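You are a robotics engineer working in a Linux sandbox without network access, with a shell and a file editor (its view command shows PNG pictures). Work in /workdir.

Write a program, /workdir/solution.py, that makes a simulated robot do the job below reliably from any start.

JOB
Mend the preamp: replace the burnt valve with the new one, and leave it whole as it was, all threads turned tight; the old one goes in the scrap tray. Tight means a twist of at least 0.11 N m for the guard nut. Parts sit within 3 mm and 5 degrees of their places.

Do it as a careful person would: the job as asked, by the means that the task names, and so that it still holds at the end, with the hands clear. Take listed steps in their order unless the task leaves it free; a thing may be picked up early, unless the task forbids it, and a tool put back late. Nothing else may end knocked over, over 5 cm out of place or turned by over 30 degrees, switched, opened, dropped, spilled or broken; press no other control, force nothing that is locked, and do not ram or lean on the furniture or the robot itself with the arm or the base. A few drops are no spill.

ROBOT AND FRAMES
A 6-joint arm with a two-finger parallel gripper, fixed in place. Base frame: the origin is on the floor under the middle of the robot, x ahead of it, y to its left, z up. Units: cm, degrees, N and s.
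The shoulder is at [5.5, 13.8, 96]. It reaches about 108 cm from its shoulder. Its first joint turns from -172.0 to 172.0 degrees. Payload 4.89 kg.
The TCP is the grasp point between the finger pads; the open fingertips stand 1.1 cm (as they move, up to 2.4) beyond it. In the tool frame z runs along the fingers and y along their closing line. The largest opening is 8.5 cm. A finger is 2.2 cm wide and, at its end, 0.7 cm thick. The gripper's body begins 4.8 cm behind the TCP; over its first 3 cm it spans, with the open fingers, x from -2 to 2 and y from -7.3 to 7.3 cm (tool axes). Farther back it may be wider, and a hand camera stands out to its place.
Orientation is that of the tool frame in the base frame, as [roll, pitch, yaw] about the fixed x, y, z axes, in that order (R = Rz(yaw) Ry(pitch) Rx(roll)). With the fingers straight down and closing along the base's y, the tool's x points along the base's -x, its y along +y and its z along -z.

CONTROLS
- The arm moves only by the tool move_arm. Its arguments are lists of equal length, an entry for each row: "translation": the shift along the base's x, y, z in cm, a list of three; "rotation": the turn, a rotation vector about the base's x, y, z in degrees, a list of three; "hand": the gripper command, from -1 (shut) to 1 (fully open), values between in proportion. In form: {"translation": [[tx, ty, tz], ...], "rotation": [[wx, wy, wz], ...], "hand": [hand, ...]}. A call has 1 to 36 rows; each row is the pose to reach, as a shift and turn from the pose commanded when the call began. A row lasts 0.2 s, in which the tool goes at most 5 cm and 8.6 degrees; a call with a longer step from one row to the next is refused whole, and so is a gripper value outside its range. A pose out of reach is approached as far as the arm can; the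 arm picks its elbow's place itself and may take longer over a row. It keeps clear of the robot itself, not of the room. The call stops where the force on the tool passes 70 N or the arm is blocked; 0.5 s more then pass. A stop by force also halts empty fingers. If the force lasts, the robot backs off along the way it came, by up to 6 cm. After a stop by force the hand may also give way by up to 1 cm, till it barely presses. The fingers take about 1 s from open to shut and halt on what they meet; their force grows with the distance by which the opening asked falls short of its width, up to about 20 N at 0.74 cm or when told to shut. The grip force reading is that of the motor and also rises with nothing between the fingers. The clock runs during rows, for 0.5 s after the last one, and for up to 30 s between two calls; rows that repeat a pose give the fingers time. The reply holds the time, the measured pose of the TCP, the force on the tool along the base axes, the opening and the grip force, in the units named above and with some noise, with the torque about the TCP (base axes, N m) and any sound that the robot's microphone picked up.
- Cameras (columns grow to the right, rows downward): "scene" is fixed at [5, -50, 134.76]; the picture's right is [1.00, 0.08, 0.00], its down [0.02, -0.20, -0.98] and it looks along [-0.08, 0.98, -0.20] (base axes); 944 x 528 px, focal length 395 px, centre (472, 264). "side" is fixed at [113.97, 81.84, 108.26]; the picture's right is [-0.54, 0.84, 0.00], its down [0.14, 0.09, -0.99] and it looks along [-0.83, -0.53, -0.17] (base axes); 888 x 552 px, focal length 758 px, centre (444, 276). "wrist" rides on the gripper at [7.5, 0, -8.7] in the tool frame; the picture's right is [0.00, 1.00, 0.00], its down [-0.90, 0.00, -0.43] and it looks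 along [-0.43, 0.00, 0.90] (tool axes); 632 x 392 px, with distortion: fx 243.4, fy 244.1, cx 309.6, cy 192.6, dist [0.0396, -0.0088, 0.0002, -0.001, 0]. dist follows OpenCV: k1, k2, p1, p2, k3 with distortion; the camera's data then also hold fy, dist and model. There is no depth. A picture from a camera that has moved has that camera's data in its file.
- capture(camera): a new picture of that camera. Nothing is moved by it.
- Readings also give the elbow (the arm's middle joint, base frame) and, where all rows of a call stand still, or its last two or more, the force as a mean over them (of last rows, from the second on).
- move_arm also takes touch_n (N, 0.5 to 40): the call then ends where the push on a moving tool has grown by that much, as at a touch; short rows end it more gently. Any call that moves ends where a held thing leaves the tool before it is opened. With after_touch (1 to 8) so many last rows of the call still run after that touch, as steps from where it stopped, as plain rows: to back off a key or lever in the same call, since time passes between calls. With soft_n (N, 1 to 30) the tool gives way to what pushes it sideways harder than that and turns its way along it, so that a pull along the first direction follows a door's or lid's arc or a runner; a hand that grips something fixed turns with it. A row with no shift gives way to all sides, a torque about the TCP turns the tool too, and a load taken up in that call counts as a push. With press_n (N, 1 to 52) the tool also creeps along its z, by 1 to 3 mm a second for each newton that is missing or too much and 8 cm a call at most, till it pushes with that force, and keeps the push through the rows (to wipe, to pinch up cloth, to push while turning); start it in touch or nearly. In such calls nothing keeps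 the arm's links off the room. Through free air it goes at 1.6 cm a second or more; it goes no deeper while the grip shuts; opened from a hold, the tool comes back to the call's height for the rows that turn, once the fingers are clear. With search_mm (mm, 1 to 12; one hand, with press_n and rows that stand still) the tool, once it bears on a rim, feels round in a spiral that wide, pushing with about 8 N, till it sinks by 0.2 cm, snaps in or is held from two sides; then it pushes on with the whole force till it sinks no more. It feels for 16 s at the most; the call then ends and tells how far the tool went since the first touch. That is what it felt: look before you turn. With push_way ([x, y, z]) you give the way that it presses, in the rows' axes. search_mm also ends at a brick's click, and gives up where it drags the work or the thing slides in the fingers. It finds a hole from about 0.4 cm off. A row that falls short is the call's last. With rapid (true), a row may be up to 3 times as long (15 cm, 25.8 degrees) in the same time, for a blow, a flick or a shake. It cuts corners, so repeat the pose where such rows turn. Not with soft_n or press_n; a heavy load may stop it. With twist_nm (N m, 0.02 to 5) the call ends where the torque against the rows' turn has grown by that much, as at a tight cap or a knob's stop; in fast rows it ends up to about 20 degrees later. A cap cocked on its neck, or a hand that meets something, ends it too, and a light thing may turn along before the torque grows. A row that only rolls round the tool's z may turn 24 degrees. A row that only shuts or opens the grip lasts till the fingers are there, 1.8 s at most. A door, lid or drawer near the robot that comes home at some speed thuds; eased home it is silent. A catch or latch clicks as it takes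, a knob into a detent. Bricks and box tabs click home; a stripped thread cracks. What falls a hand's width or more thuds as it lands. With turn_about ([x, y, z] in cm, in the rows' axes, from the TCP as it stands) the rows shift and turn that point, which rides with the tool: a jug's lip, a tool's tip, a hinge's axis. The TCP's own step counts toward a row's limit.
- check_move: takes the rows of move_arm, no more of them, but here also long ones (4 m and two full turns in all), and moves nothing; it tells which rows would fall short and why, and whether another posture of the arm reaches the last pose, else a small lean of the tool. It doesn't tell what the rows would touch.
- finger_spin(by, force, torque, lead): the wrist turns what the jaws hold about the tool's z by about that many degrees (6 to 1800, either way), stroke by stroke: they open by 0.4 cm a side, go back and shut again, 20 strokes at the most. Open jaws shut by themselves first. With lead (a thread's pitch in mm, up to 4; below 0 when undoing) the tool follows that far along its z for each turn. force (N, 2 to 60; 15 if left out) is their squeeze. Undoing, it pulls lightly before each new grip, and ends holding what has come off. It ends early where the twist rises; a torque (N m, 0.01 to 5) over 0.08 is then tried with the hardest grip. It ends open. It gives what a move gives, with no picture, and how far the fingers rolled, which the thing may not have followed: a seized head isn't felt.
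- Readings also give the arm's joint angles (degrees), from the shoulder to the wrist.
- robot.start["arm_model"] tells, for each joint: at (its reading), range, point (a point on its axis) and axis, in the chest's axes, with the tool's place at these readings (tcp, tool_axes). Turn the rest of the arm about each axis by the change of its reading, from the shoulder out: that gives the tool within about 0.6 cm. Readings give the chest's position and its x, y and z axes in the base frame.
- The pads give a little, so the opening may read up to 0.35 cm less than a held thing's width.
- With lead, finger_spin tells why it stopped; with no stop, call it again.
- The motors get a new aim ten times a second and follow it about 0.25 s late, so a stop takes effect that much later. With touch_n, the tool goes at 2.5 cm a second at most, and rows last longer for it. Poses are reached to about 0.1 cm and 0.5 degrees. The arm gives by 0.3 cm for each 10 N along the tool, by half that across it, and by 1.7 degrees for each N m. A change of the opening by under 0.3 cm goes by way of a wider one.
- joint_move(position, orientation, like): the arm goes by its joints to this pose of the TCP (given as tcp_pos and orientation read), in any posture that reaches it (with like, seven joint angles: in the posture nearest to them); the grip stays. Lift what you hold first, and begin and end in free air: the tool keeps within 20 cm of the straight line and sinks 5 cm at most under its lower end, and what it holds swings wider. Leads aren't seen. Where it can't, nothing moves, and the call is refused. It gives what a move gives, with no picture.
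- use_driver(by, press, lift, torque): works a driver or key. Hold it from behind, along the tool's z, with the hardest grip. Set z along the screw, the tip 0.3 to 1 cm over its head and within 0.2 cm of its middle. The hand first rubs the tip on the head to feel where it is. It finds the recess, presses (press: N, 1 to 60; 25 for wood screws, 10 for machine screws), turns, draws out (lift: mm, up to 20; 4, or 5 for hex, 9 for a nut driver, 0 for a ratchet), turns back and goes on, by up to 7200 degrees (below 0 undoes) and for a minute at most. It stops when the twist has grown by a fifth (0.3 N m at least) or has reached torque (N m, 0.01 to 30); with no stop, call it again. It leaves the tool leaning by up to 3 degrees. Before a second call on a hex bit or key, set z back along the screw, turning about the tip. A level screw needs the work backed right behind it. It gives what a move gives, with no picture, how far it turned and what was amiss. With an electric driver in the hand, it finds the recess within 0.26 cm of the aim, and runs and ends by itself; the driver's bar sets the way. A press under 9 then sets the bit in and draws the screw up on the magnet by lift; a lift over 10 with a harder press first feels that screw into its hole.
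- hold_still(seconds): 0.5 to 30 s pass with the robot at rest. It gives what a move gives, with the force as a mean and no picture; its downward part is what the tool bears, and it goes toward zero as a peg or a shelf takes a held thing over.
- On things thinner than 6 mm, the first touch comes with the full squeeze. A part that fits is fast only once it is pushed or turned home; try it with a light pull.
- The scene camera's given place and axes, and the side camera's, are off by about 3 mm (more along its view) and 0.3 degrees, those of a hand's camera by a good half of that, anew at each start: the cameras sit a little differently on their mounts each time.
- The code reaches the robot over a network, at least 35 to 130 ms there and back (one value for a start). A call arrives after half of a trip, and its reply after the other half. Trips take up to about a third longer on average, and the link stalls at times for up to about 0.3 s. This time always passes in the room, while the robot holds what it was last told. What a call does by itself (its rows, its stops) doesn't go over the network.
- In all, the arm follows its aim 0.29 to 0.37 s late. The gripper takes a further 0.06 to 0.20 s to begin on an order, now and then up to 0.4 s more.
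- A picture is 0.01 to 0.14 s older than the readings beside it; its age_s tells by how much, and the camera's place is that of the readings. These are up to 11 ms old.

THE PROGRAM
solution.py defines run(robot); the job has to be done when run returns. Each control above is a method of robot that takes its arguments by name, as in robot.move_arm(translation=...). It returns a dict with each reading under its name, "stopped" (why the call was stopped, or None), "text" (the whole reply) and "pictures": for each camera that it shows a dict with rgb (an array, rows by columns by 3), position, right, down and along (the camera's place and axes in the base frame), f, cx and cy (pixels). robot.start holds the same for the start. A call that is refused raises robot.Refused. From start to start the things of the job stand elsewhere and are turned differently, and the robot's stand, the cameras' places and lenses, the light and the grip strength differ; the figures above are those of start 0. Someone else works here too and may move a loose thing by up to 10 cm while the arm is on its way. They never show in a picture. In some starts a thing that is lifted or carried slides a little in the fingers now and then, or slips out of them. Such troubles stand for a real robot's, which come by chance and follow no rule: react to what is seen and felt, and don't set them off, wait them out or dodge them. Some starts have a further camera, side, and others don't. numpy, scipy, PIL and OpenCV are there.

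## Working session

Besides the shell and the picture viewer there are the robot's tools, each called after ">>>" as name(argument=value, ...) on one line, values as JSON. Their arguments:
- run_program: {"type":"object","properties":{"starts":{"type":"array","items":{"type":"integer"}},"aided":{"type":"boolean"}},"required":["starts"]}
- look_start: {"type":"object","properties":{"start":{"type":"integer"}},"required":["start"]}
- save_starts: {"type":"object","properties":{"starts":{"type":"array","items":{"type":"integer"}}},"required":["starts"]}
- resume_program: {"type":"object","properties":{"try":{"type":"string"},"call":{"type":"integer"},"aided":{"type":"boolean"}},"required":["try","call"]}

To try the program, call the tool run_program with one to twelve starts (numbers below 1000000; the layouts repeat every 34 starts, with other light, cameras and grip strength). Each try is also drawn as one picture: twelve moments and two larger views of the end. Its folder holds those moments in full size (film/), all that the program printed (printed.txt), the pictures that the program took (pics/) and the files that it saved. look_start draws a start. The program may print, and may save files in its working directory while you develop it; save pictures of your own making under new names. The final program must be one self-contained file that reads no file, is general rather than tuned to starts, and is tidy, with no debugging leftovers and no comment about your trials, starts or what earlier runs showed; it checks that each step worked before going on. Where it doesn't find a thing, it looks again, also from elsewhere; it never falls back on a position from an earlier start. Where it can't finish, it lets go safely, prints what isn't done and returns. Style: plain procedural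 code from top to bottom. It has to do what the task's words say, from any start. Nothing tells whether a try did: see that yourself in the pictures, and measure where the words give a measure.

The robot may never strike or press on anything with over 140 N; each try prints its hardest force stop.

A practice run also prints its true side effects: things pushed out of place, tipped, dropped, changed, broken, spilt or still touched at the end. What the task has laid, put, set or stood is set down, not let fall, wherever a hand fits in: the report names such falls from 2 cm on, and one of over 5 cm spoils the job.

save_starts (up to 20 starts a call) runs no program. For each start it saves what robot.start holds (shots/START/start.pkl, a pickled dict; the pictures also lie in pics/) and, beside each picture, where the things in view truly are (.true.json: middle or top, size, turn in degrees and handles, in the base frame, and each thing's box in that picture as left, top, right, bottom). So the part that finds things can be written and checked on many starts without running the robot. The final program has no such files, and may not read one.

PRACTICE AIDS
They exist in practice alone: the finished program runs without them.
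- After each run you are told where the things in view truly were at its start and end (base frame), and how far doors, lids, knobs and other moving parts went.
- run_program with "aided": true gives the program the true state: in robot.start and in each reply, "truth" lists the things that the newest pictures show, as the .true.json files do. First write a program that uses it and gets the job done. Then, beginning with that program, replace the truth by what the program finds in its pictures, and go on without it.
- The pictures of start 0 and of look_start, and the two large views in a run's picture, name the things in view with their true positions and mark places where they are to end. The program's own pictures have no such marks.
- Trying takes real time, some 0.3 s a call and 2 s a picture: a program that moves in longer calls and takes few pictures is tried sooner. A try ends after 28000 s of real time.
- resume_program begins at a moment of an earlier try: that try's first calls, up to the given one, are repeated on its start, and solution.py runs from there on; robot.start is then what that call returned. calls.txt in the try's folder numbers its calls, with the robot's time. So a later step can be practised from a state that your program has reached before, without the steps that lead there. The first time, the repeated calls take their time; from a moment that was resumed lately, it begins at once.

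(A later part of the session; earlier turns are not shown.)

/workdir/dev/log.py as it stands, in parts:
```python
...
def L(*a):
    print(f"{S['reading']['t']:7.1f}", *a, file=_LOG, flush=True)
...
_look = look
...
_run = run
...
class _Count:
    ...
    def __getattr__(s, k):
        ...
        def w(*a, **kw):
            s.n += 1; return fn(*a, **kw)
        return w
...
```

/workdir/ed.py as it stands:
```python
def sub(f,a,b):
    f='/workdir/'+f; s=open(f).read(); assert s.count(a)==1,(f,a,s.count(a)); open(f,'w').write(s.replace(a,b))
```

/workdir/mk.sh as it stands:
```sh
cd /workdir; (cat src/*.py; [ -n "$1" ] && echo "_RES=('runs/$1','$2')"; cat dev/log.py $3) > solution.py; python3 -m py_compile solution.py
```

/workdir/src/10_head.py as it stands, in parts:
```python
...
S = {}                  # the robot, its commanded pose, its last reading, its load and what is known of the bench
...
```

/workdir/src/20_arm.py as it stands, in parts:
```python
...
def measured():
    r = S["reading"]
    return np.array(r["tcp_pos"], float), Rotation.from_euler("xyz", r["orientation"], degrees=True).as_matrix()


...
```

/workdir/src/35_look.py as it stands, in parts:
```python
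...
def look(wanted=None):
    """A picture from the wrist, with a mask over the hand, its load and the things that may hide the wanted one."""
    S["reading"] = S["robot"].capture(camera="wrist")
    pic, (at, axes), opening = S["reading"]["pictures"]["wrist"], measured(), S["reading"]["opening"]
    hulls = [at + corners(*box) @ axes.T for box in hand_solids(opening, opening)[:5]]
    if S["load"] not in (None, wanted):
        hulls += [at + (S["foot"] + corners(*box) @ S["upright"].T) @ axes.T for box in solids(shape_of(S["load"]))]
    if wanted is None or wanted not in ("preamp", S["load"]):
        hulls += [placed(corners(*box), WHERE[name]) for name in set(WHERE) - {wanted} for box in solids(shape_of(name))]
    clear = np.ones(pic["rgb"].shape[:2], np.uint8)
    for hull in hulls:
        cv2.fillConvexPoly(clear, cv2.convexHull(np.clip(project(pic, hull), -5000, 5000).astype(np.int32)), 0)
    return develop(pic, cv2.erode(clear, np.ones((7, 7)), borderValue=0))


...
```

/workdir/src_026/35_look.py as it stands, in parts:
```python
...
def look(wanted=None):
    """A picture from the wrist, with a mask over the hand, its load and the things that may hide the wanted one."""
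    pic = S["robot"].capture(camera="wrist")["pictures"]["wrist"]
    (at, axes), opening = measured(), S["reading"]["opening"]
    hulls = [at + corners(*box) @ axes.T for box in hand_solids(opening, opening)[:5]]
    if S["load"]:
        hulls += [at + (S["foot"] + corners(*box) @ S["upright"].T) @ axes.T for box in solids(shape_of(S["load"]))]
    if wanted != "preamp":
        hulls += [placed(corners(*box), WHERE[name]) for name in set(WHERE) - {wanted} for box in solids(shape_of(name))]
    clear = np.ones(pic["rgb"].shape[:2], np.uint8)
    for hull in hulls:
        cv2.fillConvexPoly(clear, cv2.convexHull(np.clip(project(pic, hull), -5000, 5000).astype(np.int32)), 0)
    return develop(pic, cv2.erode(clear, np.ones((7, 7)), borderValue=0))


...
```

>>> run_program(starts=[0,1,2,3,4,5,6,7,10,11,13,15], aided=true)

```text
start 0: the program crashed; ended at 5 s after 4 calls; force stops 0; side effects: none; picture: runs/027_start0/film.png
truly, at the start (base frame, cm): valve preamp middle [60.1, 46.7, 81.6], turned -79.0 degrees; valve shield middle [61.2, 43.4, 82.8], turned -79.0 degrees; valve guard middle [61.2, 43.4, 83.2], turned -79.0 degrees; new valve middle [71.9, 39.1, 79.2], turned -59.0 degrees; guard nut middle [60.5, 46.9, 87.1], turned -79.0 degrees; guard nut middle [61.9, 39.8, 87.1], turned -79.0 degrees; scrap top [42.7, 60.4, 76.4], turned -56.0 degrees; valve holder middle [73.8, 40.3, 76.6], turned -59.0 degrees
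truly, at the end (base frame, cm): valve preamp middle [60.1, 46.7, 81.6], turned -79.0 degrees; valve shield middle [61.2, 43.4, 82.8], turned -79.0 degrees; valve guard middle [61.2, 43.4, 83.2], turned -79.0 degrees; new valve middle [71.9, 39.1, 79.2], turned -59.0 degrees; guard nut middle [60.5, 46.9, 87.1], turned -79.0 degrees; guard nut middle [61.9, 39.8, 87.1], turned -79.0 degrees; scrap top [42.7, 60.4, 76.4], turned -56.0 degrees; valve holder middle [73.8, 40.3, 76.6], turned -59.0 degrees; open pedal shell middle [84.5, 69.7, 77.8], turned -69.0 degrees; scrap tray middle [42.7, 60.4, 77.1], turned -56.0 degrees
Traceback (most recent call last):
  File "solution.py", line 1172, in run
    try: _run(robot)
         ~~~~^^^^^^^
  File "solution.py", line 1112, in run
    survey()
    ~~~~~~^^
  File "solution.py", line 1202, in w
    return fn(*a)
  File "solution.py", line 932, in survey
    find_preamp()
    ~~~~~~~~~~~^^
  File "solution.py", line 1138, in w
    try: r = fn(*a, **k)
             ~~^^^^^^^^^
  File "solution.py", line 663, in find_preamp
    for pic in look_outs("preamp"):
               ~~~~~~~~~^^^^^^^^^^
  File "solution.py", line 486, in look_outs
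    yield look(name)
          ~~~~^^^^^^
  File "solution.py", line 1146, in look
    pic = _look(wanted); got = S['reading']
  File "solution.py", line 444, in look
    pic, (at, axes), opening = S["reading"]["pictures"]["wrist"], measured(), S["reading"]["opening"]
                                                                  ~~~~~~~~^^
  File "solution.py", line 155, in measured
    return np.array(r["tcp_pos"], float), Rotation.from_euler("xyz", r["orientation"], degrees=True).as_matrix()
                    ~^^^^^^^^^^^
KeyError: 'tcp_pos'

During handling of the above exception, another exception occurred:

Traceback (most recent call last):
  File "solution.py", line 1223, in run
    _run2(_C)
    ~~~~~^^^^
  File "solution.py", line 1174, in run
    L('END', MOUNT, S.get('bench')); print('t', S['reading']['t'], 'real', round(time.time() - t0))
    ~^^^^^^^^^^^^^^^^^^^^^^^^^^^^^^
  File "solution.py", line 1128, in L
    print(f"{S['reading']['t']:7.1f}", *a, file=_LOG, flush=True)
             ~~~~~~~~~~~~^^^^^
KeyError: 't'

start 1: the program crashed; ended at 5 s after 4 calls; force stops 0; side effects: none; picture: runs/027_start1/film.png
truly, at the start (base frame, cm): valve preamp middle [70.9, 53.5, 81.6], turned -63.0 degrees; valve shield middle [72.9, 50.6, 82.8], turned -63.0 degrees; valve guard middle [72.9, 50.6, 83.2], turned -63.0 degrees; new valve middle [76.8, 33.9, 79.2], turned -48.0 degrees; guard nut middle [71.3, 53.8, 87.1], turned -63.0 degrees; guard nut middle [74.5, 47.4, 87.1], turned -63.0 degrees; scrap top [51.5, 51.1, 76.4], turned -52.0 degrees
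truly, at the end (base frame, cm): valve preamp middle [70.9, 53.5, 81.6], turned -63.0 degrees; valve shield middle [72.9, 50.6, 82.8], turned -63.0 degrees; valve guard middle [72.9, 50.6, 83.2], turned -63.0 degrees; new valve middle [76.8, 33.9, 79.2], turned -48.0 degrees; guard nut middle [71.3, 53.8, 87.1], turned -63.0 degrees; guard nut middle [74.5, 47.4, 87.1], turned -63.0 degrees; scrap top [51.5, 51.1, 76.4], turned -52.0 degrees; valve holder middle [78.5, 35.4, 76.6], turned -48.0 degrees; scrap tray middle [51.5, 51.1, 77.1], turned -52.0 degrees; pliers middle [70.5, 74.2, 76.8], turned -17.0 degrees
Traceback (most recent call last):
  File "solution.py", line 1172, in run
    try: _run(robot)
         ~~~~^^^^^^^
  File "solution.py", line 1112, in run
    survey()
    ~~~~~~^^
  File "solution.py", line 1202, in w
    return fn(*a)
  File "solution.py", line 932, in survey
    find_preamp()
    ~~~~~~~~~~~^^
  File "solution.py", line 1138, in w
    try: r = fn(*a, **k)
             ~~^^^^^^^^^
  File "solution.py", line 663, in find_preamp
    for pic in look_outs("preamp"):
               ~~~~~~~~~^^^^^^^^^^
  File "solution.py", line 486, in look_outs
    yield look(name)
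          ~~~~^^^^^^
  File "solution.py", line 1146, in look
    pic = _look(wanted); got = S['reading']
  File "solution.py", line 444, in look
    pic, (at, axes), opening = S["reading"]["pictures"]["wrist"], measured(), S["reading"]["opening"]
                                                                  ~~~~~~~~^^
  File "solution.py", line 155, in measured
    return np.array(r["tcp_pos"], float), Rotation.from_euler("xyz", r["orientation"], degrees=True).as_matrix()
                    ~^^^^^^^^^^^
KeyError: 'tcp_pos'

During handling of the above exception, another exception occurred:

Traceback (most recent call last):
  File "solution.py", line 1223, in run
    _run2(_C)
    ~~~~~^^^^
  File "solution.py", line 1174, in run
    L('END', MOUNT, S.get('bench')); print('t', S['reading']['t'], 'real', round(time.time() - t0))
    ~^^^^^^^^^^^^^^^^^^^^^^^^^^^^^^
  File "solution.py", line 1128, in L
    print(f"{S['reading']['t']:7.1f}", *a, file=_LOG, flush=True)
             ~~~~~~~~~~~~^^^^^
KeyError: 't'

start 2: the program crashed; ended at 5 s after 4 calls; force stops 0; side effects: none; picture: runs/027_start2/film.png
truly, at the start (base frame, cm): valve preamp middle [58.5, 46.4, 81.6], turned -31.0 degrees; valve shield middle [61.7, 44.9, 82.8], turned -31.0 degrees; valve guard middle [61.7, 44.9, 83.2], turned -31.0 degrees; new valve middle [68.7, 36.1, 79.2], turned -31.0 degrees; guard nut middle [58.6, 46.8, 87.1], turned -31.0 degrees; guard nut middle [64.8, 43.1, 87.1], turned -31.0 degrees; scrap top [61.5, 62.9, 76.4], turned -29.0 degrees
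truly, at the end (base frame, cm): valve preamp middle [58.5, 46.4, 81.6], turned -31.0 degrees; valve shield middle [61.7, 44.9, 82.8], turned -31.0 degrees; valve guard middle [61.7, 44.9, 83.2], turned -31.0 degrees; new valve middle [68.7, 36.1, 79.2], turned -31.0 degrees; guard nut middle [58.6, 46.8, 87.1], turned -31.0 degrees; guard nut middle [64.8, 43.1, 87.1], turned -31.0 degrees; scrap top [61.5, 62.9, 76.4], turned -29.0 degrees; valve holder middle [69.9, 38.0, 76.6], turned -31.0 degrees; scrap tray middle [61.5, 62.9, 77.1], turned -29.0 degrees
Traceback (most recent call last):
  File "solution.py", line 1172, in run
    try: _run(robot)
         ~~~~^^^^^^^
  File "solution.py", line 1112, in run
    survey()
    ~~~~~~^^
  File "solution.py", line 1202, in w
    return fn(*a)
  File "solution.py", line 932, in survey
    find_preamp()
    ~~~~~~~~~~~^^
  File "solution.py", line 1138, in w
    try: r = fn(*a, **k)
             ~~^^^^^^^^^
  File "solution.py", line 663, in find_preamp
    for pic in look_outs("preamp"):
               ~~~~~~~~~^^^^^^^^^^
  File "solution.py", line 486, in look_outs
    yield look(name)
          ~~~~^^^^^^
  File "solution.py", line 1146, in look
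    pic = _look(wanted); got = S['reading']
  File "solution.py", line 444, in look
    pic, (at, axes), opening = S["reading"]["pictures"]["wrist"], measured(), S["reading"]["opening"]
                                                                  ~~~~~~~~^^
  File "solution.py", line 155, in measured
    return np.array(r["tcp_pos"], float), Rotation.from_euler("xyz", r["orientation"], degrees=True).as_matrix()
                    ~^^^^^^^^^^^
KeyError: 'tcp_pos'

During handling of the above exception, another exception occurred:

Traceback (most recent call last):
  File "solution.py", line 1223, in run
    _run2(_C)
    ~~~~~^^^^
  File "solution.py", line 1174, in run
    L('END', MOUNT, S.get('bench')); print('t', S['reading']['t'], 'real', round(time.time() - t0))
    ~^^^^^^^^^^^^^^^^^^^^^^^^^^^^^^
  File "solution.py", line 1128, in L
    print(f"{S['reading']['t']:7.1f}", *a, file=_LOG, flush=True)
             ~~~~~~~~~~~~^^^^^
KeyError: 't'

start 3: the program crashed; ended at 5 s after 4 calls; force stops 0; side effects: none; picture: runs/027_start3/film.png
truly, at the start (base frame, cm): valve preamp middle [71.2, 39.1, 81.6], turned -33.0 degrees; valve shield middle [74.4, 37.6, 82.8], turned -33.0 degrees; valve guard middle [74.4, 37.6, 83.2], turned -33.0 degrees; new valve middle [76.8, 22.8, 79.2], turned -32.0 degrees; guard nut middle [71.4, 39.5, 87.1], turned -33.0 degrees; guard nut middle [77.4, 35.6, 87.1], turned -33.0 degrees; scrap top [57.2, 52.2, 76.4], turned -48.0 degrees; scrap tray middle [57.2, 52.2, 77.1], turned -48.0 degrees
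truly, at the end (base frame, cm): valve preamp middle [71.2, 39.1, 81.6], turned -33.0 degrees; valve shield middle [74.4, 37.6, 82.8], turned -33.0 degrees; valve guard middle [74.4, 37.6, 83.2], turned -33.0 degrees; new valve middle [76.8, 22.8, 79.2], turned -32.0 degrees; guard nut middle [71.4, 39.5, 87.1], turned -33.0 degrees; guard nut middle [77.4, 35.6, 87.1], turned -33.0 degrees; scrap top [57.2, 52.2, 76.4], turned -48.0 degrees; scrap tray middle [57.2, 52.2, 77.1], turned -48.0 degrees; valve holder middle [77.9, 24.7, 76.6], turned -32.0 degrees; pliers middle [77.6, 67.2, 76.8], turned -17.0 degrees
Traceback (most recent call last):
  File "solution.py", line 1172, in run
    try: _run(robot)
         ~~~~^^^^^^^
  File "solution.py", line 1112, in run
    survey()
    ~~~~~~^^
  File "solution.py", line 1202, in w
    return fn(*a)
  File "solution.py", line 932, in survey
    find_preamp()
    ~~~~~~~~~~~^^
  File "solution.py", line 1138, in w
    try: r = fn(*a, **k)
             ~~^^^^^^^^^
  File "solution.py", line 663, in find_preamp
    for pic in look_outs("preamp"):
               ~~~~~~~~~^^^^^^^^^^
  File "solution.py", line 486, in look_outs
    yield look(name)
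          ~~~~^^^^^^
  File "solution.py", line 1146, in look
    pic = _look(wanted); got = S['reading']
  File "solution.py", line 444, in look
    pic, (at, axes), opening = S["reading"]["pictures"]["wrist"], measured(), S["reading"]["opening"]
                                                                  ~~~~~~~~^^
  File "solution.py", line 155, in measured
    return np.array(r["tcp_pos"], float), Rotation.from_euler("xyz", r["orientation"], degrees=True).as_matrix()
                    ~^^^^^^^^^^^
KeyError: 'tcp_pos'

During handling of the above exception, another exception occurred:

Traceback (most recent call last):
  File "solution.py", line 1223, in run
    _run2(_C)
    ~~~~~^^^^
  File "solution.py", line 1174, in run
    L('END', MOUNT, S.get('bench')); print('t', S['reading']['t'], 'real', round(time.time() - t0))
    ~^^^^^^^^^^^^^^^^^^^^^^^^^^^^^^
  File "solution.py", line 1128, in L
    print(f"{S['reading']['t']:7.1f}", *a, file=_LOG, flush=True)
             ~~~~~~~~~~~~^^^^^
KeyError: 't'

start 4: the program crashed; ended at 6 s after 4 calls; force stops 0; side effects: none; picture: runs/027_start4/film.png
truly, at the start (base frame, cm): valve preamp middle [68.3, 45.6, 81.6], turned -55.0 degrees; valve shield middle [70.6, 42.9, 82.8], turned -55.0 degrees; valve guard middle [70.6, 43.0, 83.2], turned -55.0 degrees; new valve middle [89.9, 32.4, 79.2], turned -17.0 degrees; guard nut middle [68.6, 45.9, 87.1], turned -55.0 degrees; guard nut middle [72.7, 40.0, 87.1], turned -55.0 degrees; scrap top [84.3, 49.9, 76.4], turned 3.0 degrees
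truly, at the end (base frame, cm): valve preamp middle [68.3, 45.6, 81.6], turned -55.0 degrees; valve shield middle [70.6, 42.9, 82.8], turned -55.0 degrees; valve guard middle [70.6, 43.0, 83.2], turned -55.0 degrees; new valve middle [89.9, 32.4, 79.2], turned -17.0 degrees; guard nut middle [68.6, 45.9, 87.1], turned -55.0 degrees; guard nut middle [72.7, 40.0, 87.1], turned -55.0 degrees; scrap top [84.3, 49.9, 76.4], turned 3.0 degrees; scrap tray middle [84.3, 49.9, 77.1], turned 3.0 degrees; valve holder middle [90.6, 34.5, 76.6], turned -17.0 degrees; pliers middle [81.2, 70.7, 76.8], turned -17.0 degrees
Traceback (most recent call last):
  File "solution.py", line 1172, in run
    try: _run(robot)
         ~~~~^^^^^^^
  File "solution.py", line 1112, in run
    survey()
    ~~~~~~^^
  File "solution.py", line 1202, in w
    return fn(*a)
  File "solution.py", line 932, in survey
    find_preamp()
    ~~~~~~~~~~~^^
  File "solution.py", line 1138, in w
    try: r = fn(*a, **k)
             ~~^^^^^^^^^
  File "solution.py", line 663, in find_preamp
    for pic in look_outs("preamp"):
               ~~~~~~~~~^^^^^^^^^^
  File "solution.py", line 486, in look_outs
    yield look(name)
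          ~~~~^^^^^^
  File "solution.py", line 1146, in look
    pic = _look(wanted); got = S['reading']
  File "solution.py", line 444, in look
    pic, (at, axes), opening = S["reading"]["pictures"]["wrist"], measured(), S["reading"]["opening"]
                                                                  ~~~~~~~~^^
  File "solution.py", line 155, in measured
    return np.array(r["tcp_pos"], float), Rotation.from_euler("xyz", r["orientation"], degrees=True).as_matrix()
                    ~^^^^^^^^^^^
KeyError: 'tcp_pos'

During handling of the above exception, another exception occurred:

Traceback (most recent call last):
  File "solution.py", line 1223, in run
    _run2(_C)
    ~~~~~^^^^
  File "solution.py", line 1174, in run
    L('END', MOUNT, S.get('bench')); print('t', S['reading']['t'], 'real', round(time.time() - t0))
    ~^^^^^^^^^^^^^^^^^^^^^^^^^^^^^^
  File "solution.py", line 1128, in L
    print(f"{S['reading']['t']:7.1f}", *a, file=_LOG, flush=True)
             ~~~~~~~~~~~~^^^^^
KeyError: 't'

start 5: the program crashed; ended at 6 s after 4 calls; force stops 0; side effects: none; picture: runs/027_start5/film.png
truly, at the start (base frame, cm): valve preamp middle [71.2, 38.9, 81.6], turned -57.0 degrees; valve shield middle [73.4, 36.2, 82.8], turned -57.0 degrees; valve guard middle [73.4, 36.2, 83.2], turned -57.0 degrees; new valve middle [83.1, 25.2, 79.2], turned -13.0 degrees; guard nut middle [71.5, 39.2, 87.1], turned -57.0 degrees; guard nut middle [75.3, 33.1, 87.1], turned -57.0 degrees; scrap top [60.8, 56.5, 76.4], turned -47.0 degrees
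truly, at the end (base frame, cm): valve preamp middle [71.2, 38.9, 81.6], turned -57.0 degrees; valve shield middle [73.4, 36.2, 82.8], turned -57.0 degrees; valve guard middle [73.4, 36.2, 83.2], turned -57.0 degrees; new valve middle [83.1, 25.2, 79.2], turned -13.0 degrees; guard nut middle [71.5, 39.2, 87.1], turned -57.0 degrees; guard nut middle [75.3, 33.1, 87.1], turned -57.0 degrees; scrap top [60.8, 56.5, 76.4], turned -47.0 degrees; scrap tray middle [60.8, 56.5, 77.1], turned -47.0 degrees; valve holder middle [83.6, 27.4, 76.6], turned -13.0 degrees; pliers middle [77.6, 67.1, 76.8], turned -17.0 degrees
Traceback (most recent call last):
  File "solution.py", line 1172, in run
    try: _run(robot)
         ~~~~^^^^^^^
  File "solution.py", line 1112, in run
    survey()
    ~~~~~~^^
  File "solution.py", line 1202, in w
    return fn(*a)
  File "solution.py", line 932, in survey
    find_preamp()
    ~~~~~~~~~~~^^
  File "solution.py", line 1138, in w
    try: r = fn(*a, **k)
             ~~^^^^^^^^^
  File "solution.py", line 663, in find_preamp
    for pic in look_outs("preamp"):
               ~~~~~~~~~^^^^^^^^^^
  File "solution.py", line 486, in look_outs
    yield look(name)
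          ~~~~^^^^^^
  File "solution.py", line 1146, in look
    pic = _look(wanted); got = S['reading']
  File "solution.py", line 444, in look
    pic, (at, axes), opening = S["reading"]["pictures"]["wrist"], measured(), S["reading"]["opening"]
                                                                  ~~~~~~~~^^
  File "solution.py", line 155, in measured
    return np.array(r["tcp_pos"], float), Rotation.from_euler("xyz", r["orientation"], degrees=True).as_matrix()
                    ~^^^^^^^^^^^
KeyError: 'tcp_pos'

During handling of the above exception, another exception occurred:

Traceback (most recent call last):
  File "solution.py", line 1223, in run
    _run2(_C)
    ~~~~~^^^^
  File "solution.py", line 1174, in run
    L('END', MOUNT, S.get('bench')); print('t', S['reading']['t'], 'real', round(time.time() - t0))
    ~^^^^^^^^^^^^^^^^^^^^^^^^^^^^^^
  File "solution.py", line 1128, in L
    print(f"{S['reading']['t']:7.1f}", *a, file=_LOG, flush=True)
             ~~~~~~~~~~~~^^^^^
KeyError: 't'

start 6: the program crashed; ended at 5 s after 4 calls; force stops 0; side effects: none; picture: runs/027_start6/film.png
truly, at the start (base frame, cm): valve preamp middle [70.2, 35.0, 81.6], turned -34.0 degrees; valve shield middle [73.3, 33.4, 82.8], turned -34.0 degrees; valve guard middle [73.3, 33.4, 83.2], turned -34.0 degrees; new valve middle [77.0, 22.8, 79.2], turned -68.0 degrees; guard nut middle [70.3, 35.4, 87.1], turned -34.0 degrees; guard nut middle [76.3, 31.4, 87.1], turned -34.0 degrees; scrap top [60.8, 51.0, 76.4], turned -13.0 degrees; valve holder middle [79.0, 23.6, 76.6], turned -68.0 degrees
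truly, at the end (base frame, cm): valve preamp middle [70.2, 35.0, 81.6], turned -34.0 degrees; valve shield middle [73.3, 33.4, 82.8], turned -34.0 degrees; valve guard middle [73.3, 33.4, 83.2], turned -34.0 degrees; new valve middle [77.0, 22.8, 79.2], turned -68.0 degrees; guard nut middle [70.3, 35.4, 87.1], turned -34.0 degrees; guard nut middle [76.3, 31.4, 87.1], turned -34.0 degrees; scrap top [60.8, 51.0, 76.4], turned -13.0 degrees; scrap tray middle [60.8, 51.0, 77.1], turned -13.0 degrees; pliers middle [74.1, 63.6, 76.8], turned -17.0 degrees; valve holder middle [79.0, 23.6, 76.6], turned -68.0 degrees
Traceback (most recent call last):
  File "solution.py", line 1172, in run
    try: _run(robot)
         ~~~~^^^^^^^
  File "solution.py", line 1112, in run
    survey()
    ~~~~~~^^
  File "solution.py", line 1202, in w
    return fn(*a)
  File "solution.py", line 932, in survey
    find_preamp()
    ~~~~~~~~~~~^^
  File "solution.py", line 1138, in w
    try: r = fn(*a, **k)
             ~~^^^^^^^^^
  File "solution.py", line 663, in find_preamp
    for pic in look_outs("preamp"):
               ~~~~~~~~~^^^^^^^^^^
  File "solution.py", line 486, in look_outs
    yield look(name)
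          ~~~~^^^^^^
  File "solution.py", line 1146, in look
    pic = _look(wanted); got = S['reading']
  File "solution.py", line 444, in look
    pic, (at, axes), opening = S["reading"]["pictures"]["wrist"], measured(), S["reading"]["opening"]
                                                                  ~~~~~~~~^^
  File "solution.py", line 155, in measured
    return np.array(r["tcp_pos"], float), Rotation.from_euler("xyz", r["orientation"], degrees=True).as_matrix()
                    ~^^^^^^^^^^^
KeyError: 'tcp_pos'

During handling of the above exception, another exception occurred:

Traceback (most recent call last):
  File "solution.py", line 1223, in run
    _run2(_C)
    ~~~~~^^^^
  File "solution.py", line 1174, in run
    L('END', MOUNT, S.get('bench')); print('t', S['reading']['t'], 'real', round(time.time() - t0))
    ~^^^^^^^^^^^^^^^^^^^^^^^^^^^^^^
  File "solution.py", line 1128, in L
    print(f"{S['reading']['t']:7.1f}", *a, file=_LOG, flush=True)
             ~~~~~~~~~~~~^^^^^
KeyError: 't'

start 7: the program crashed; ended at 6 s after 4 calls; force stops 0; side effects: none; picture: runs/027_start7/film.png
truly, at the start (base frame, cm): valve preamp middle [70.5, 39.6, 81.6], turned -49.0 degrees; valve shield middle [73.1, 37.2, 82.8], turned -49.0 degrees; valve guard middle [73.1, 37.2, 83.2], turned -49.0 degrees; new valve middle [88.0, 31.0, 79.2], turned -38.0 degrees; guard nut middle [70.7, 39.9, 87.1], turned -49.0 degrees; guard nut middle [75.4, 34.5, 87.1], turned -49.0 degrees; scrap top [83.9, 50.8, 76.4], turned -102.0 degrees
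truly, at the end (base frame, cm): valve preamp middle [70.5, 39.6, 81.6], turned -49.0 degrees; valve shield middle [73.1, 37.2, 82.8], turned -49.0 degrees; valve guard middle [73.1, 37.2, 83.2], turned -49.0 degrees; new valve middle [88.0, 31.0, 79.2], turned -38.0 degrees; guard nut middle [70.7, 39.9, 87.1], turned -49.0 degrees; guard nut middle [75.4, 34.5, 87.1], turned -49.0 degrees; scrap top [83.9, 50.8, 76.4], turned -102.0 degrees; scrap tray middle [83.9, 50.8, 77.1], turned -102.0 degrees; valve holder middle [89.3, 32.7, 76.6], turned -38.0 degrees; pliers middle [77.6, 67.2, 76.8], turned -17.0 degrees
Traceback (most recent call last):
  File "solution.py", line 1172, in run
    try: _run(robot)
         ~~~~^^^^^^^
  File "solution.py", line 1112, in run
    survey()
    ~~~~~~^^
  File "solution.py", line 1202, in w
    return fn(*a)
  File "solution.py", line 932, in survey
    find_preamp()
    ~~~~~~~~~~~^^
  File "solution.py", line 1138, in w
    try: r = fn(*a, **k)
             ~~^^^^^^^^^
  File "solution.py", line 663, in find_preamp
    for pic in look_outs("preamp"):
               ~~~~~~~~~^^^^^^^^^^
  File "solution.py", line 486, in look_outs
    yield look(name)
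          ~~~~^^^^^^
  File "solution.py", line 1146, in look
    pic = _look(wanted); got = S['reading']
  File "solution.py", line 444, in look
    pic, (at, axes), opening = S["reading"]["pictures"]["wrist"], measured(), S["reading"]["opening"]
                                                                  ~~~~~~~~^^
  File "solution.py", line 155, in measured
    return np.array(r["tcp_pos"], float), Rotation.from_euler("xyz", r["orientation"], degrees=True).as_matrix()
                    ~^^^^^^^^^^^
KeyError: 'tcp_pos'

During handling of the above exception, another exception occurred:

Traceback (most recent call last):
  File "solution.py", line 1223, in run
    _run2(_C)
    ~~~~~^^^^
  File "solution.py", line 1174, in run
    L('END', MOUNT, S.get('bench')); print('t', S['reading']['t'], 'real', round(time.time() - t0))
    ~^^^^^^^^^^^^^^^^^^^^^^^^^^^^^^
  File "solution.py", line 1128, in L
    print(f"{S['reading']['t']:7.1f}", *a, file=_LOG, flush=True)
             ~~~~~~~~~~~~^^^^^
KeyError: 't'

start 10: the program crashed; ended at 5 s after 4 calls; force stops 0; side effects: none; picture: runs/027_start10/film.png
truly, at the start (base frame, cm): valve preamp middle [74.5, 55.6, 81.6], turned -36.0 degrees; valve shield middle [77.5, 53.8, 82.8], turned -36.0 degrees; valve guard middle [77.5, 53.8, 83.2], turned -36.0 degrees; new valve middle [87.7, 47.1, 79.2], turned -45.0 degrees; guard nut middle [74.6, 55.9, 87.1], turned -36.0 degrees; guard nut middle [80.4, 51.7, 87.1], turned -36.0 degrees; scrap top [62.1, 66.0, 76.4], turned -36.0 degrees
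truly, at the end (base frame, cm): valve preamp middle [74.5, 55.6, 81.6], turned -36.0 degrees; valve shield middle [77.5, 53.8, 82.8], turned -36.0 degrees; valve guard middle [77.5, 53.8, 83.2], turned -36.0 degrees; new valve middle [87.7, 47.1, 79.2], turned -45.0 degrees; guard nut middle [74.6, 55.9, 87.1], turned -36.0 degrees; guard nut middle [80.4, 51.7, 87.1], turned -36.0 degrees; scrap top [62.1, 66.0, 76.4], turned -36.0 degrees; valve holder middle [89.2, 48.7, 76.6], turned -45.0 degrees; scrap tray middle [62.1, 66.0, 77.1], turned -36.0 degrees
Traceback (most recent call last):
  File "solution.py", line 1172, in run
    try: _run(robot)
         ~~~~^^^^^^^
  File "solution.py", line 1112, in run
    survey()
    ~~~~~~^^
  File "solution.py", line 1202, in w
    return fn(*a)
  File "solution.py", line 932, in survey
    find_preamp()
    ~~~~~~~~~~~^^
  File "solution.py", line 1138, in w
    try: r = fn(*a, **k)
             ~~^^^^^^^^^
  File "solution.py", line 663, in find_preamp
    for pic in look_outs("preamp"):
               ~~~~~~~~~^^^^^^^^^^
  File "solution.py", line 486, in look_outs
    yield look(name)
          ~~~~^^^^^^
  File "solution.py", line 1146, in look
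    pic = _look(wanted); got = S['reading']
  File "solution.py", line 444, in look
    pic, (at, axes), opening = S["reading"]["pictures"]["wrist"], measured(), S["reading"]["opening"]
                                                                  ~~~~~~~~^^
  File "solution.py", line 155, in measured
    return np.array(r["tcp_pos"], float), Rotation.from_euler("xyz", r["orientation"], degrees=True).as_matrix()
                    ~^^^^^^^^^^^
KeyError: 'tcp_pos'

During handling of the above exception, another exception occurred:

Traceback (most recent call last):
  File "solution.py", line 1223, in run
    _run2(_C)
    ~~~~~^^^^
  File "solution.py", line 1174, in run
    L('END', MOUNT, S.get('bench')); print('t', S['reading']['t'], 'real', round(time.time() - t0))
    ~^^^^^^^^^^^^^^^^^^^^^^^^^^^^^^
  File "solution.py", line 1128, in L
    print(f"{S['reading']['t']:7.1f}", *a, file=_LOG, flush=True)
             ~~~~~~~~~~~~^^^^^
KeyError: 't'

start 11: the program crashed; ended at 6 s after 4 calls; force stops 0; side effects: none; picture: runs/027_start11/film.png
truly, at the start (base frame, cm): valve preamp middle [80.4, 43.5, 81.6], turned -44.0 degrees; valve shield middle [83.2, 41.3, 82.8], turned -44.0 degrees; valve guard middle [83.2, 41.3, 83.2], turned -44.0 degrees; new valve middle [65.5, 27.5, 79.2], turned -54.0 degrees; guard nut middle [80.7, 43.8, 87.1], turned -44.0 degrees; guard nut middle [85.8, 38.8, 87.1], turned -44.0 degrees; scrap top [57.8, 39.3, 76.4], turned -13.0 degrees
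truly, at the end (base frame, cm): valve preamp middle [80.4, 43.5, 81.6], turned -44.0 degrees; valve shield middle [83.2, 41.3, 82.8], turned -44.0 degrees; valve guard middle [83.2, 41.3, 83.2], turned -44.0 degrees; new valve middle [65.5, 27.5, 79.2], turned -54.0 degrees; guard nut middle [80.7, 43.8, 87.1], turned -44.0 degrees; guard nut middle [85.8, 38.8, 87.1], turned -44.0 degrees; scrap top [57.8, 39.3, 76.4], turned -13.0 degrees; scrap tray middle [57.8, 39.3, 77.1], turned -13.0 degrees; valve holder middle [67.3, 28.8, 76.6], turned -54.0 degrees; pliers middle [74.1, 63.6, 76.8], turned -17.0 degrees
Traceback (most recent call last):
  File "solution.py", line 1172, in run
    try: _run(robot)
         ~~~~^^^^^^^
  File "solution.py", line 1112, in run
    survey()
    ~~~~~~^^
  File "solution.py", line 1202, in w
    return fn(*a)
  File "solution.py", line 932, in survey
    find_preamp()
    ~~~~~~~~~~~^^
  File "solution.py", line 1138, in w
    try: r = fn(*a, **k)
             ~~^^^^^^^^^
  File "solution.py", line 663, in find_preamp
    for pic in look_outs("preamp"):
               ~~~~~~~~~^^^^^^^^^^
  File "solution.py", line 486, in look_outs
    yield look(name)
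          ~~~~^^^^^^
  File "solution.py", line 1146, in look
    pic = _look(wanted); got = S['reading']
  File "solution.py", line 444, in look
    pic, (at, axes), opening = S["reading"]["pictures"]["wrist"], measured(), S["reading"]["opening"]
                                                                  ~~~~~~~~^^
  File "solution.py", line 155, in measured
    return np.array(r["tcp_pos"], float), Rotation.from_euler("xyz", r["orientation"], degrees=True).as_matrix()
                    ~^^^^^^^^^^^
KeyError: 'tcp_pos'

During handling of the above exception, another exception occurred:

Traceback (most recent call last):
  File "solution.py", line 1223, in run
    _run2(_C)
    ~~~~~^^^^
  File "solution.py", line 1174, in run
    L('END', MOUNT, S.get('bench')); print('t', S['reading']['t'], 'real', round(time.time() - t0))
    ~^^^^^^^^^^^^^^^^^^^^^^^^^^^^^^
  File "solution.py", line 1128, in L
    print(f"{S['reading']['t']:7.1f}", *a, file=_LOG, flush=True)
             ~~~~~~~~~~~~^^^^^
KeyError: 't'

start 13: the program crashed; ended at 7 s after 4 calls; force stops 0; side effects: none; picture: runs/027_start13/film.png
truly, at the start (base frame, cm): valve preamp middle [76.0, 41.0, 81.6], turned 1.0 degrees; valve shield middle [79.5, 41.5, 82.8], turned 1.0 degrees; valve guard middle [79.5, 41.5, 83.2], turned 1.0 degrees; new valve middle [85.5, 32.1, 79.2], turned -65.0 degrees; guard nut middle [75.9, 41.4, 87.1], turned 1.0 degrees; guard nut middle [83.1, 41.5, 87.1], turned 1.0 degrees; scrap top [62.0, 51.8, 76.4], turned -55.0 degrees
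truly, at the end (base frame, cm): valve preamp middle [76.0, 41.0, 81.6], turned 1.0 degrees; valve shield middle [79.5, 41.5, 82.8], turned 1.0 degrees; valve guard middle [79.5, 41.5, 83.2], turned 1.0 degrees; new valve middle [85.5, 32.1, 79.2], turned -65.0 degrees; guard nut middle [75.9, 41.4, 87.1], turned 1.0 degrees; guard nut middle [83.1, 41.5, 87.1], turned 1.0 degrees; scrap top [62.0, 51.8, 76.4], turned -55.0 degrees; scrap tray middle [62.0, 51.8, 77.1], turned -55.0 degrees; valve holder middle [87.5, 33.0, 76.6], turned -65.0 degrees; pliers middle [81.2, 70.7, 76.8], turned -17.0 degrees
Traceback (most recent call last):
  File "solution.py", line 1172, in run
    try: _run(robot)
         ~~~~^^^^^^^
  File "solution.py", line 1112, in run
    survey()
    ~~~~~~^^
  File "solution.py", line 1202, in w
    return fn(*a)
  File "solution.py", line 932, in survey
    find_preamp()
    ~~~~~~~~~~~^^
  File "solution.py", line 1138, in w
    try: r = fn(*a, **k)
             ~~^^^^^^^^^
  File "solution.py", line 663, in find_preamp
    for pic in look_outs("preamp"):
               ~~~~~~~~~^^^^^^^^^^
  File "solution.py", line 486, in look_outs
    yield look(name)
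          ~~~~^^^^^^
  File "solution.py", line 1146, in look
    pic = _look(wanted); got = S['reading']
  File "solution.py", line 444, in look
    pic, (at, axes), opening = S["reading"]["pictures"]["wrist"], measured(), S["reading"]["opening"]
                                                                  ~~~~~~~~^^
  File "solution.py", line 155, in measured
    return np.array(r["tcp_pos"], float), Rotation.from_euler("xyz", r["orientation"], degrees=True).as_matrix()
                    ~^^^^^^^^^^^
KeyError: 'tcp_pos'

During handling of the above exception, another exception occurred:

Traceback (most recent call last):
  File "solution.py", line 1223, in run
    _run2(_C)
    ~~~~~^^^^
  File "solution.py", line 1174, in run
    L('END', MOUNT, S.get('bench')); print('t', S['reading']['t'], 'real', round(time.time() - t0))
    ~^^^^^^^^^^^^^^^^^^^^^^^^^^^^^^
  File "solution.py", line 1128, in L
    print(f"{S['reading']['t']:7.1f}", *a, file=_LOG, flush=True)
             ~~~~~~~~~~~~^^^^^
KeyError: 't'

start 15: the program crashed; ended at 5 s after 4 calls; force stops 0; side effects: none; picture: runs/027_start15/film.png
truly, at the start (base frame, cm): valve preamp middle [76.9, 44.8, 81.6], turned -24.0 degrees; valve shield middle [80.2, 43.8, 82.8], turned -24.0 degrees; valve guard middle [80.2, 43.8, 83.2], turned -24.0 degrees; new valve middle [87.6, 33.9, 79.2], turned -41.0 degrees; guard nut middle [76.9, 45.2, 87.1], turned -24.0 degrees; guard nut middle [83.5, 42.3, 87.1], turned -24.0 degrees; scrap top [60.4, 42.9, 76.4], turned -48.0 degrees; scrap tray middle [60.4, 42.9, 77.1], turned -48.0 degrees
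truly, at the end (base frame, cm): valve preamp middle [76.9, 44.8, 81.6], turned -24.0 degrees; valve shield middle [80.2, 43.8, 82.8], turned -24.0 degrees; valve guard middle [80.2, 43.8, 83.2], turned -24.0 degrees; new valve middle [87.6, 33.9, 79.2], turned -41.0 degrees; guard nut middle [76.9, 45.2, 87.1], turned -24.0 degrees; guard nut middle [83.5, 42.3, 87.1], turned -24.0 degrees; scrap top [60.4, 42.9, 76.4], turned -48.0 degrees; scrap tray middle [60.4, 42.9, 77.1], turned -48.0 degrees; valve holder middle [89.0, 35.5, 76.6], turned -41.0 degrees; pliers middle [77.6, 67.1, 76.8], turned -17.0 degrees
Traceback (most recent call last):
  File "solution.py", line 1172, in run
    try: _run(robot)
         ~~~~^^^^^^^
  File "solution.py", line 1112, in run
    survey()
    ~~~~~~^^
  File "solution.py", line 1202, in w
    return fn(*a)
  File "solution.py", line 932, in survey
    find_preamp()
    ~~~~~~~~~~~^^
  File "solution.py", line 1138, in w
    try: r = fn(*a, **k)
             ~~^^^^^^^^^
  File "solution.py", line 663, in find_preamp
    for pic in look_outs("preamp"):
               ~~~~~~~~~^^^^^^^^^^
  File "solution.py", line 486, in look_outs
    yield look(name)
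          ~~~~^^^^^^
  File "solution.py", line 1146, in look
    pic = _look(wanted); got = S['reading']
  File "solution.py", line 444, in look
    pic, (at, axes), opening = S["reading"]["pictures"]["wrist"], measured(), S["reading"]["opening"]
                                                                  ~~~~~~~~^^
  File "solution.py", line 155, in measured
    return np.array(r["tcp_pos"], float), Rotation.from_euler("xyz", r["orientation"], degrees=True).as_matrix()
                    ~^^^^^^^^^^^
KeyError: 'tcp_pos'

During handling of the above exception, another exception occurred:

Traceback (most recent call last):
  File "solution.py", line 1223, in run
    _run2(_C)
    ~~~~~^^^^
  File "solution.py", line 1174, in run
    L('END', MOUNT, S.get('bench')); print('t', S['reading']['t'], 'real', round(time.time() - t0))
    ~^^^^^^^^^^^^^^^^^^^^^^^^^^^^^^
  File "solution.py", line 1128, in L
    print(f"{S['reading']['t']:7.1f}", *a, file=_LOG, flush=True)
             ~~~~~~~~~~~~^^^^^
KeyError: 't'
```

```bash
cd /workdir && python3 - <<'E'
from ed import sub
sub('src/35_look.py','''    S["reading"] = S["robot"].capture(camera="wrist")
    pic, (at, axes), opening = S["reading"]["pictures"]["wrist"], measured(), S["reading"]["opening"]
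''','''    pic = S["robot"].capture(camera="wrist")["pictures"]["wrist"]
    (at, axes), opening = measured(), S["reading"]["opening"]
''')
sub('dev/log.py',"""    pic = _look(wanted); got = S['reading']
""","""    pic = _look(wanted); got = _C.last
""")
sub('dev/log.py',"s.n += 1; return fn(*a, **kw)","s.n += 1; s.last = fn(*a, **kw); return s.last")
sub('dev/log.py',"""    try: _run(robot)
    finally:""","""    try: _run(robot)
    except Exception as e:
        import traceback; L('!!! CRASH', traceback.format_exc()); print('CRASH', repr(e))
    finally:""")
E
./mk.sh; rm -rf runs/027_*
```

```text
(no output)
```

>>> run_program(starts=[1,10], aided=true)

```text
start 1: the program ran to its end; ended at 1414 s after 430 calls; force stops 0; side effects: none; picture: runs/028_start1/film.png
truly, at the start (base frame, cm): valve preamp middle [70.9, 53.5, 81.6], turned -63.0 degrees; valve shield middle [72.9, 50.6, 82.8], turned -63.0 degrees; valve guard middle [72.9, 50.6, 83.2], turned -63.0 degrees; new valve middle [76.8, 33.9, 79.2], turned -48.0 degrees; guard nut middle [71.3, 53.8, 87.1], turned -63.0 degrees; guard nut middle [74.5, 47.4, 87.1], turned -63.0 degrees; scrap top [51.5, 51.1, 76.4], turned -52.0 degrees
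truly, at the end (base frame, cm): valve preamp middle [71.0, 53.5, 81.6], turned -63.0 degrees; valve shield middle [72.9, 50.6, 82.8], turned -65.0 degrees; valve guard middle [72.9, 50.6, 83.2], turned -64.0 degrees; new valve middle [72.9, 50.6, 82.7], turned -51.0 degrees; guard nut middle [71.3, 53.8, 87.1], turned -106.0 degrees; guard nut middle [74.5, 47.4, 87.1], turned -77.0 degrees; burnt valve middle [51.5, 51.0, 79.0], turned -79.0 degrees; scrap top [51.5, 51.1, 76.4], turned -52.0 degrees; valve holder middle [78.5, 35.4, 76.6], turned -48.0 degrees; scrap tray middle [51.5, 51.1, 77.1], turned -52.0 degrees; pliers middle [70.5, 74.2, 76.8], turned -17.0 degrees; open pedal shell middle [91.5, 69.7, 77.8], turned -69.0 degrees; tool drawer middle [73.9, 43.5, 62.3], slid to 0.0 (shut 0.0, open 32.0); pedal circuit board middle [103.6, 61.2, 77.0], turned -41.0 degrees
truly, parts that move: tool drawer slides from 0 (shut) to 320 (open) mm: 0 at the start, 0 to 0 on the way, 0 at the end; heat knob turns from 0 (shut) to 270 (open) degrees: 0 at the start, 0 to 0 on the way, 0 at the end; lead drawer slides from 0 (shut) to 320 (open) mm: 0 at the start, 0 to 0 on the way, 0 at the end
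Done: the new valve is in, the preamp is closed and tight, and the burnt valve is in the scrap tray.
t 1413.7 real 1593

start 10: the program ran to its end; ended at 1499 s after 462 calls; force stops 0; side effects: none; picture: runs/028_start10/film.png
truly, at the start (base frame, cm): valve preamp middle [74.5, 55.6, 81.6], turned -36.0 degrees; valve shield middle [77.5, 53.8, 82.8], turned -36.0 degrees; valve guard middle [77.5, 53.8, 83.2], turned -36.0 degrees; new valve middle [87.7, 47.1, 79.2], turned -45.0 degrees; guard nut middle [74.6, 55.9, 87.1], turned -36.0 degrees; guard nut middle [80.4, 51.7, 87.1], turned -36.0 degrees; scrap top [62.1, 66.0, 76.4], turned -36.0 degrees
truly, at the end (base frame, cm): valve preamp middle [74.5, 55.5, 81.6], turned -37.0 degrees; valve shield middle [77.5, 53.7, 82.8], turned -37.0 degrees; valve guard middle [77.6, 53.7, 83.2], turned -37.0 degrees; new valve middle [77.5, 53.7, 82.7], turned -106.0 degrees; guard nut middle [74.7, 55.9, 87.1], turned -94.0 degrees; guard nut middle [64.1, 49.7, 76.6], turned -40.0 degrees; burnt valve middle [62.0, 66.1, 79.0], turned -37.0 degrees; scrap top [62.1, 66.0, 76.4], turned -36.0 degrees; scrap tray middle [62.1, 66.0, 77.1], turned -36.0 degrees; valve holder middle [89.2, 48.7, 76.6], turned -45.0 degrees; pliers middle [77.6, 81.3, 76.8], turned -17.0 degrees; tool drawer middle [80.9, 50.5, 62.3], slid to 0.0 (shut 0.0, open 32.0)
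truly, parts that move: tool drawer slides from 0 (shut) to 320 (open) mm: 0 at the start, 0 to 0 on the way, 0 at the end; heat knob turns from 0 (shut) to 270 (open) degrees: 0 at the start, 0 to 0 on the way, 0 at the end; cleaning cupboard door turns from 0 (shut) to 100 (open) degrees: 0 at the start, 0 to 0 on the way, 0 at the end
Stopped: the preamp was not found. Not done: put on the outer nut.
t 1499.4 real 1774
```

```bash
cd /workdir && cat > sm.py <<'E'
"""compact summary of runs"""
import sys,re,glob,numpy as np
for d in sys.argv[1:]:
    out=[]; cur=''
    for l in open(d+'/log.txt'):
        t=l.split()[0] if l.split() else ''
        if 'STEP' in l:
            out.append(cur); k=l.split('STEP')[1].split(' call')[0].strip(); cur=f" | {k.replace('take_off:','-').replace('put_on:','+').replace(' nut','').replace(' valve','')}"
        elif '!!!' in l: cur+=f' [{t} '+l.split('!!!')[1].strip()[:60]+']'
        elif 'MOVED' in l: cur+=' '+l[l.index('MOVED'):].strip()
        elif 'follow_slide' in l:
            a,b=re.findall(r'\[(.*?)\]',l); cur+=f" s{float(b.split()[2])-float(a.split()[2]):+.2f}"
        elif 'TOUCH' in l and 'foot [' in l and '+' in cur[:5]:
            f=re.search(r'foot \[(.*?)\]',l).group(1).split(); cur+=f" {float(f[2]):.2f}".replace('0.','.')+('S' if 'snap' in l else '')+('P' if 'pop' in l else '')
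        elif re.search(r'\*.*(thud|crack|pop)',l) and 'burnt' not in cur: cur+=f' <{t} '+re.search(r'thud|crack|pop',l).group(0)+'>'
        elif re.search(r'(straddle|take_up|set_down|still_there|seen_on_seat|feel_in) .*-> False',l): cur+=f' !{re.search("straddle|take_up|set_down|still_there|seen_on_seat|feel_in",l).group(0)}@{t}'
        elif re.search(r'inspect .*-> None',l): cur+=f' ?{l.split()[2]}@{t}'
        elif 'END' in l: cur+=f' END {t}'
    print(d[5:],''.join(out)+cur)
E
python3 sm.py runs/028_*; grep -E "refine|measure" runs/028_start1/log.txt | awk '{$1="";print}' | cut -c1-70 | paste - - | column -t -s$'\t' | head -30; awk '$1>1150' runs/028_start10/log.txt | cut -c1-190 | head -60
```

```text
028_start1  | survey | -outer | -inner | -guard | -shield | -burnt | +new s+0.24 -.09S -.09 | +shield s+0.00 .09 .09 | +guard 1.14 s+0.04 -.01 -.02 | +inner .57 s-0.23 .78 .80 .75 .78 .75 .72 .79 .63 .50 | +outer .80 s+0.00 .82 .75 .47 .47 END 1413.7
028_start10  | survey | -outer | -inner | -guard | -shield | -burnt | +new s+0.00 .13 -.02S | +shield s+0.00 .05 .05 | +guard 1.11 s+0.01 -.00 -.00 | +inner ?preamp@1068.7 .78 s-0.02 .81 .79 .79 .80 .80 .78 .47 .47 | +outer ?preamp@1372.3 ?preamp@1396.7 ?preamp@1419.0 ?preamp@1433.3 [1474.8 GiveUp the preamp was not found] END 1499.4
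 1169.4       *   [74.64, 55.9, 89.44] [-179.8, 0.0, 120.3] F [-0.1, 0.0, -1.9] w 2.56 270.0 
 1239.0       *   [74.72, 55.91, 89.26] [179.6, -0.3, -150.2] F [0.2, -0.3, 0.5] w 2.56 900.0 
 1310.1       *   [74.64, 55.9, 89.17] [179.8, -0.7, -149.7] F [-0.1, 0.3, 0.1] w 2.56 900.0 
 1333.5       * the twist at the wrist rose to the torque asked for  [74.63, 55.9, 89.21] [180.0, 0.1, 128.8] F [-1.4, -0.4, 0.2] w 2.56 102.0 
 1336.3 tighten inner nut -> None
 1337.7       pic 058_preamp 
 1337.7         measure inner nut [-0.05  0.01  0.    0.  ] 0.81
 1337.7 seen_on_seat inner nut -> True
 1338.8 === STEP put_on:outer nut call 393 real 1527
 1341.9       pic 059_nut 
 1341.9         refine outer nut [ 0.01 -0.04  0.    1.2 ] 0.75
 1341.9         share brass 0.89 529
 1341.9     is_there pic outer nut [ 64.31  49.82  75.97 239.  ] 0.71 -> True
 1341.9   inspect outer nut -> [ 64.31  49.82  75.97 239.  ]
 1341.9 locate outer nut [237.8 417.8] -> [ 64.31  49.82  75.97 239.  ]
 1341.9 choose_grip outer nut -> [-0.67 239.00]
 1345.9       pic 060_nut 
 1345.9         measure outer nut [-0.07  0.07  0.    0.  ] 1.0
 1345.9 still_there outer nut -> True
 1355.2 straddle outer nut [64.31 49.82 75.97] 239.00 -0.67 -> True
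 1357.3 take_up outer nut [64.31 49.82 75.97] -0.67 -> True
 1363.1       pic 061_preamp  inhand [-0.02  0.02  1.97] foot [-0.    0.    2.58] tilt 1
 1372.3       pic 062_preamp  inhand [-0.02  0.05  1.97] foot [-0.    0.    2.58] tilt 1
 1372.3         refine preamp [0.04 0.   0.   0.15] 0.59
 1372.3         share red 0.89 44
 1372.3     is_there pic preamp [ 77.66  53.69  75.97 -37.04] 0.49 -> True
 1372.3         share red 0.71 23
 1372.3     is_there pic preamp [ 77.66  53.69  75.97 -37.04] 0.66 -> False
 1372.3   inspect preamp -> None
 1376.0       pic 063_preamp  inhand [-0.03  0.02  1.96] foot [-0.    0.    2.58] tilt 0
 1387.5       pic 064_preamp  inhand [-0.07 -0.01  1.96] foot [-0.    0.    2.58] tilt 1
 1396.7       pic 065_preamp  inhand [0.   0.01 1.98] foot [-0.    0.    2.58] tilt 1
 1396.7         refine preamp [ 0.   -0.    0.   -0.03] 0.61
 1396.7         share red 0.98 44
 1396.7     is_there pic preamp [ 77.67  53.7   75.97 322.97] 0.48 -> True
 1396.7         share red 0.75 23
 1396.7     is_there pic preamp [ 77.67  53.7   75.97 322.97] 0.70 -> False
 1396.7   inspect preamp -> None
 1407.3       pic 066_preamp  inhand [-0.03 -0.01  2.  ] foot [-0.    0.    2.58] tilt 1
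 1409.9       pic 067_preamp  inhand [-0.07 -0.02  1.94] foot [-0.    0.    2.58] tilt 1
 1419.0       pic 068_preamp  inhand [ 0.03 -0.02  1.91] foot [-0.    0.    2.58] tilt 1
 1419.0         refine preamp [-0.   -0.01  0.    0.01] 0.62
 1419.0         share red 0.96 44
 1419.0     is_there pic preamp [ 77.68  53.69  75.97 322.99] 0.62 -> True
 1419.0         share red 0.76 23
 1419.0     is_there pic preamp [ 77.68  53.69  75.97 322.99] 0.63 -> False
 1419.0   inspect preamp -> None
 1429.6       pic 069_preamp  inhand [0.   0.03 1.91] foot [-0.    0.    2.58] tilt 1
 1433.3       pic 070_preamp  inhand [-0.07 -0.01  1.93] foot [-0.    0.    2.58] tilt 1
 1433.3         refine preamp [-0.09  0.03  0.   -0.32] 0.21
 1433.3     is_there pic preamp [ 71.24  58.52  75.97 323.06] 0.19 -> False
 1433.3   inspect preamp -> None
 1442.4       pic 071_preamp  inhand [-0.01  0.02  1.98] foot [-0.    0.    2.58] tilt 1
 1449.2       pic 072_preamp  inhand [-0.08 -0.04  1.99] foot [-0.    0.    2.58] tilt 1
 1453.6       pic 073_preamp  inhand [0.01 0.04 1.99] foot [-0.    0.    2.58] tilt 1
 1459.3       pic 074_preamp  inhand [-0.    0.04  1.93] foot [-0.    0.    2.58] tilt 1
 1464.0       pic 075_preamp  inhand [-0.02 -0.05  1.97] foot [-0.    0.    2.58] tilt 1
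 1467.8       pic 076_preamp  inhand [ 0.04 -0.    1.92] foot [-0.    0.    2.58] tilt 1
 1474.8       pic 077_preamp  inhand [-0.02 -0.    1.96] foot [-0.    0.    2.58] tilt 0
 1474.8 !!! GiveUp the preamp was not foundbash: column: command not found
```

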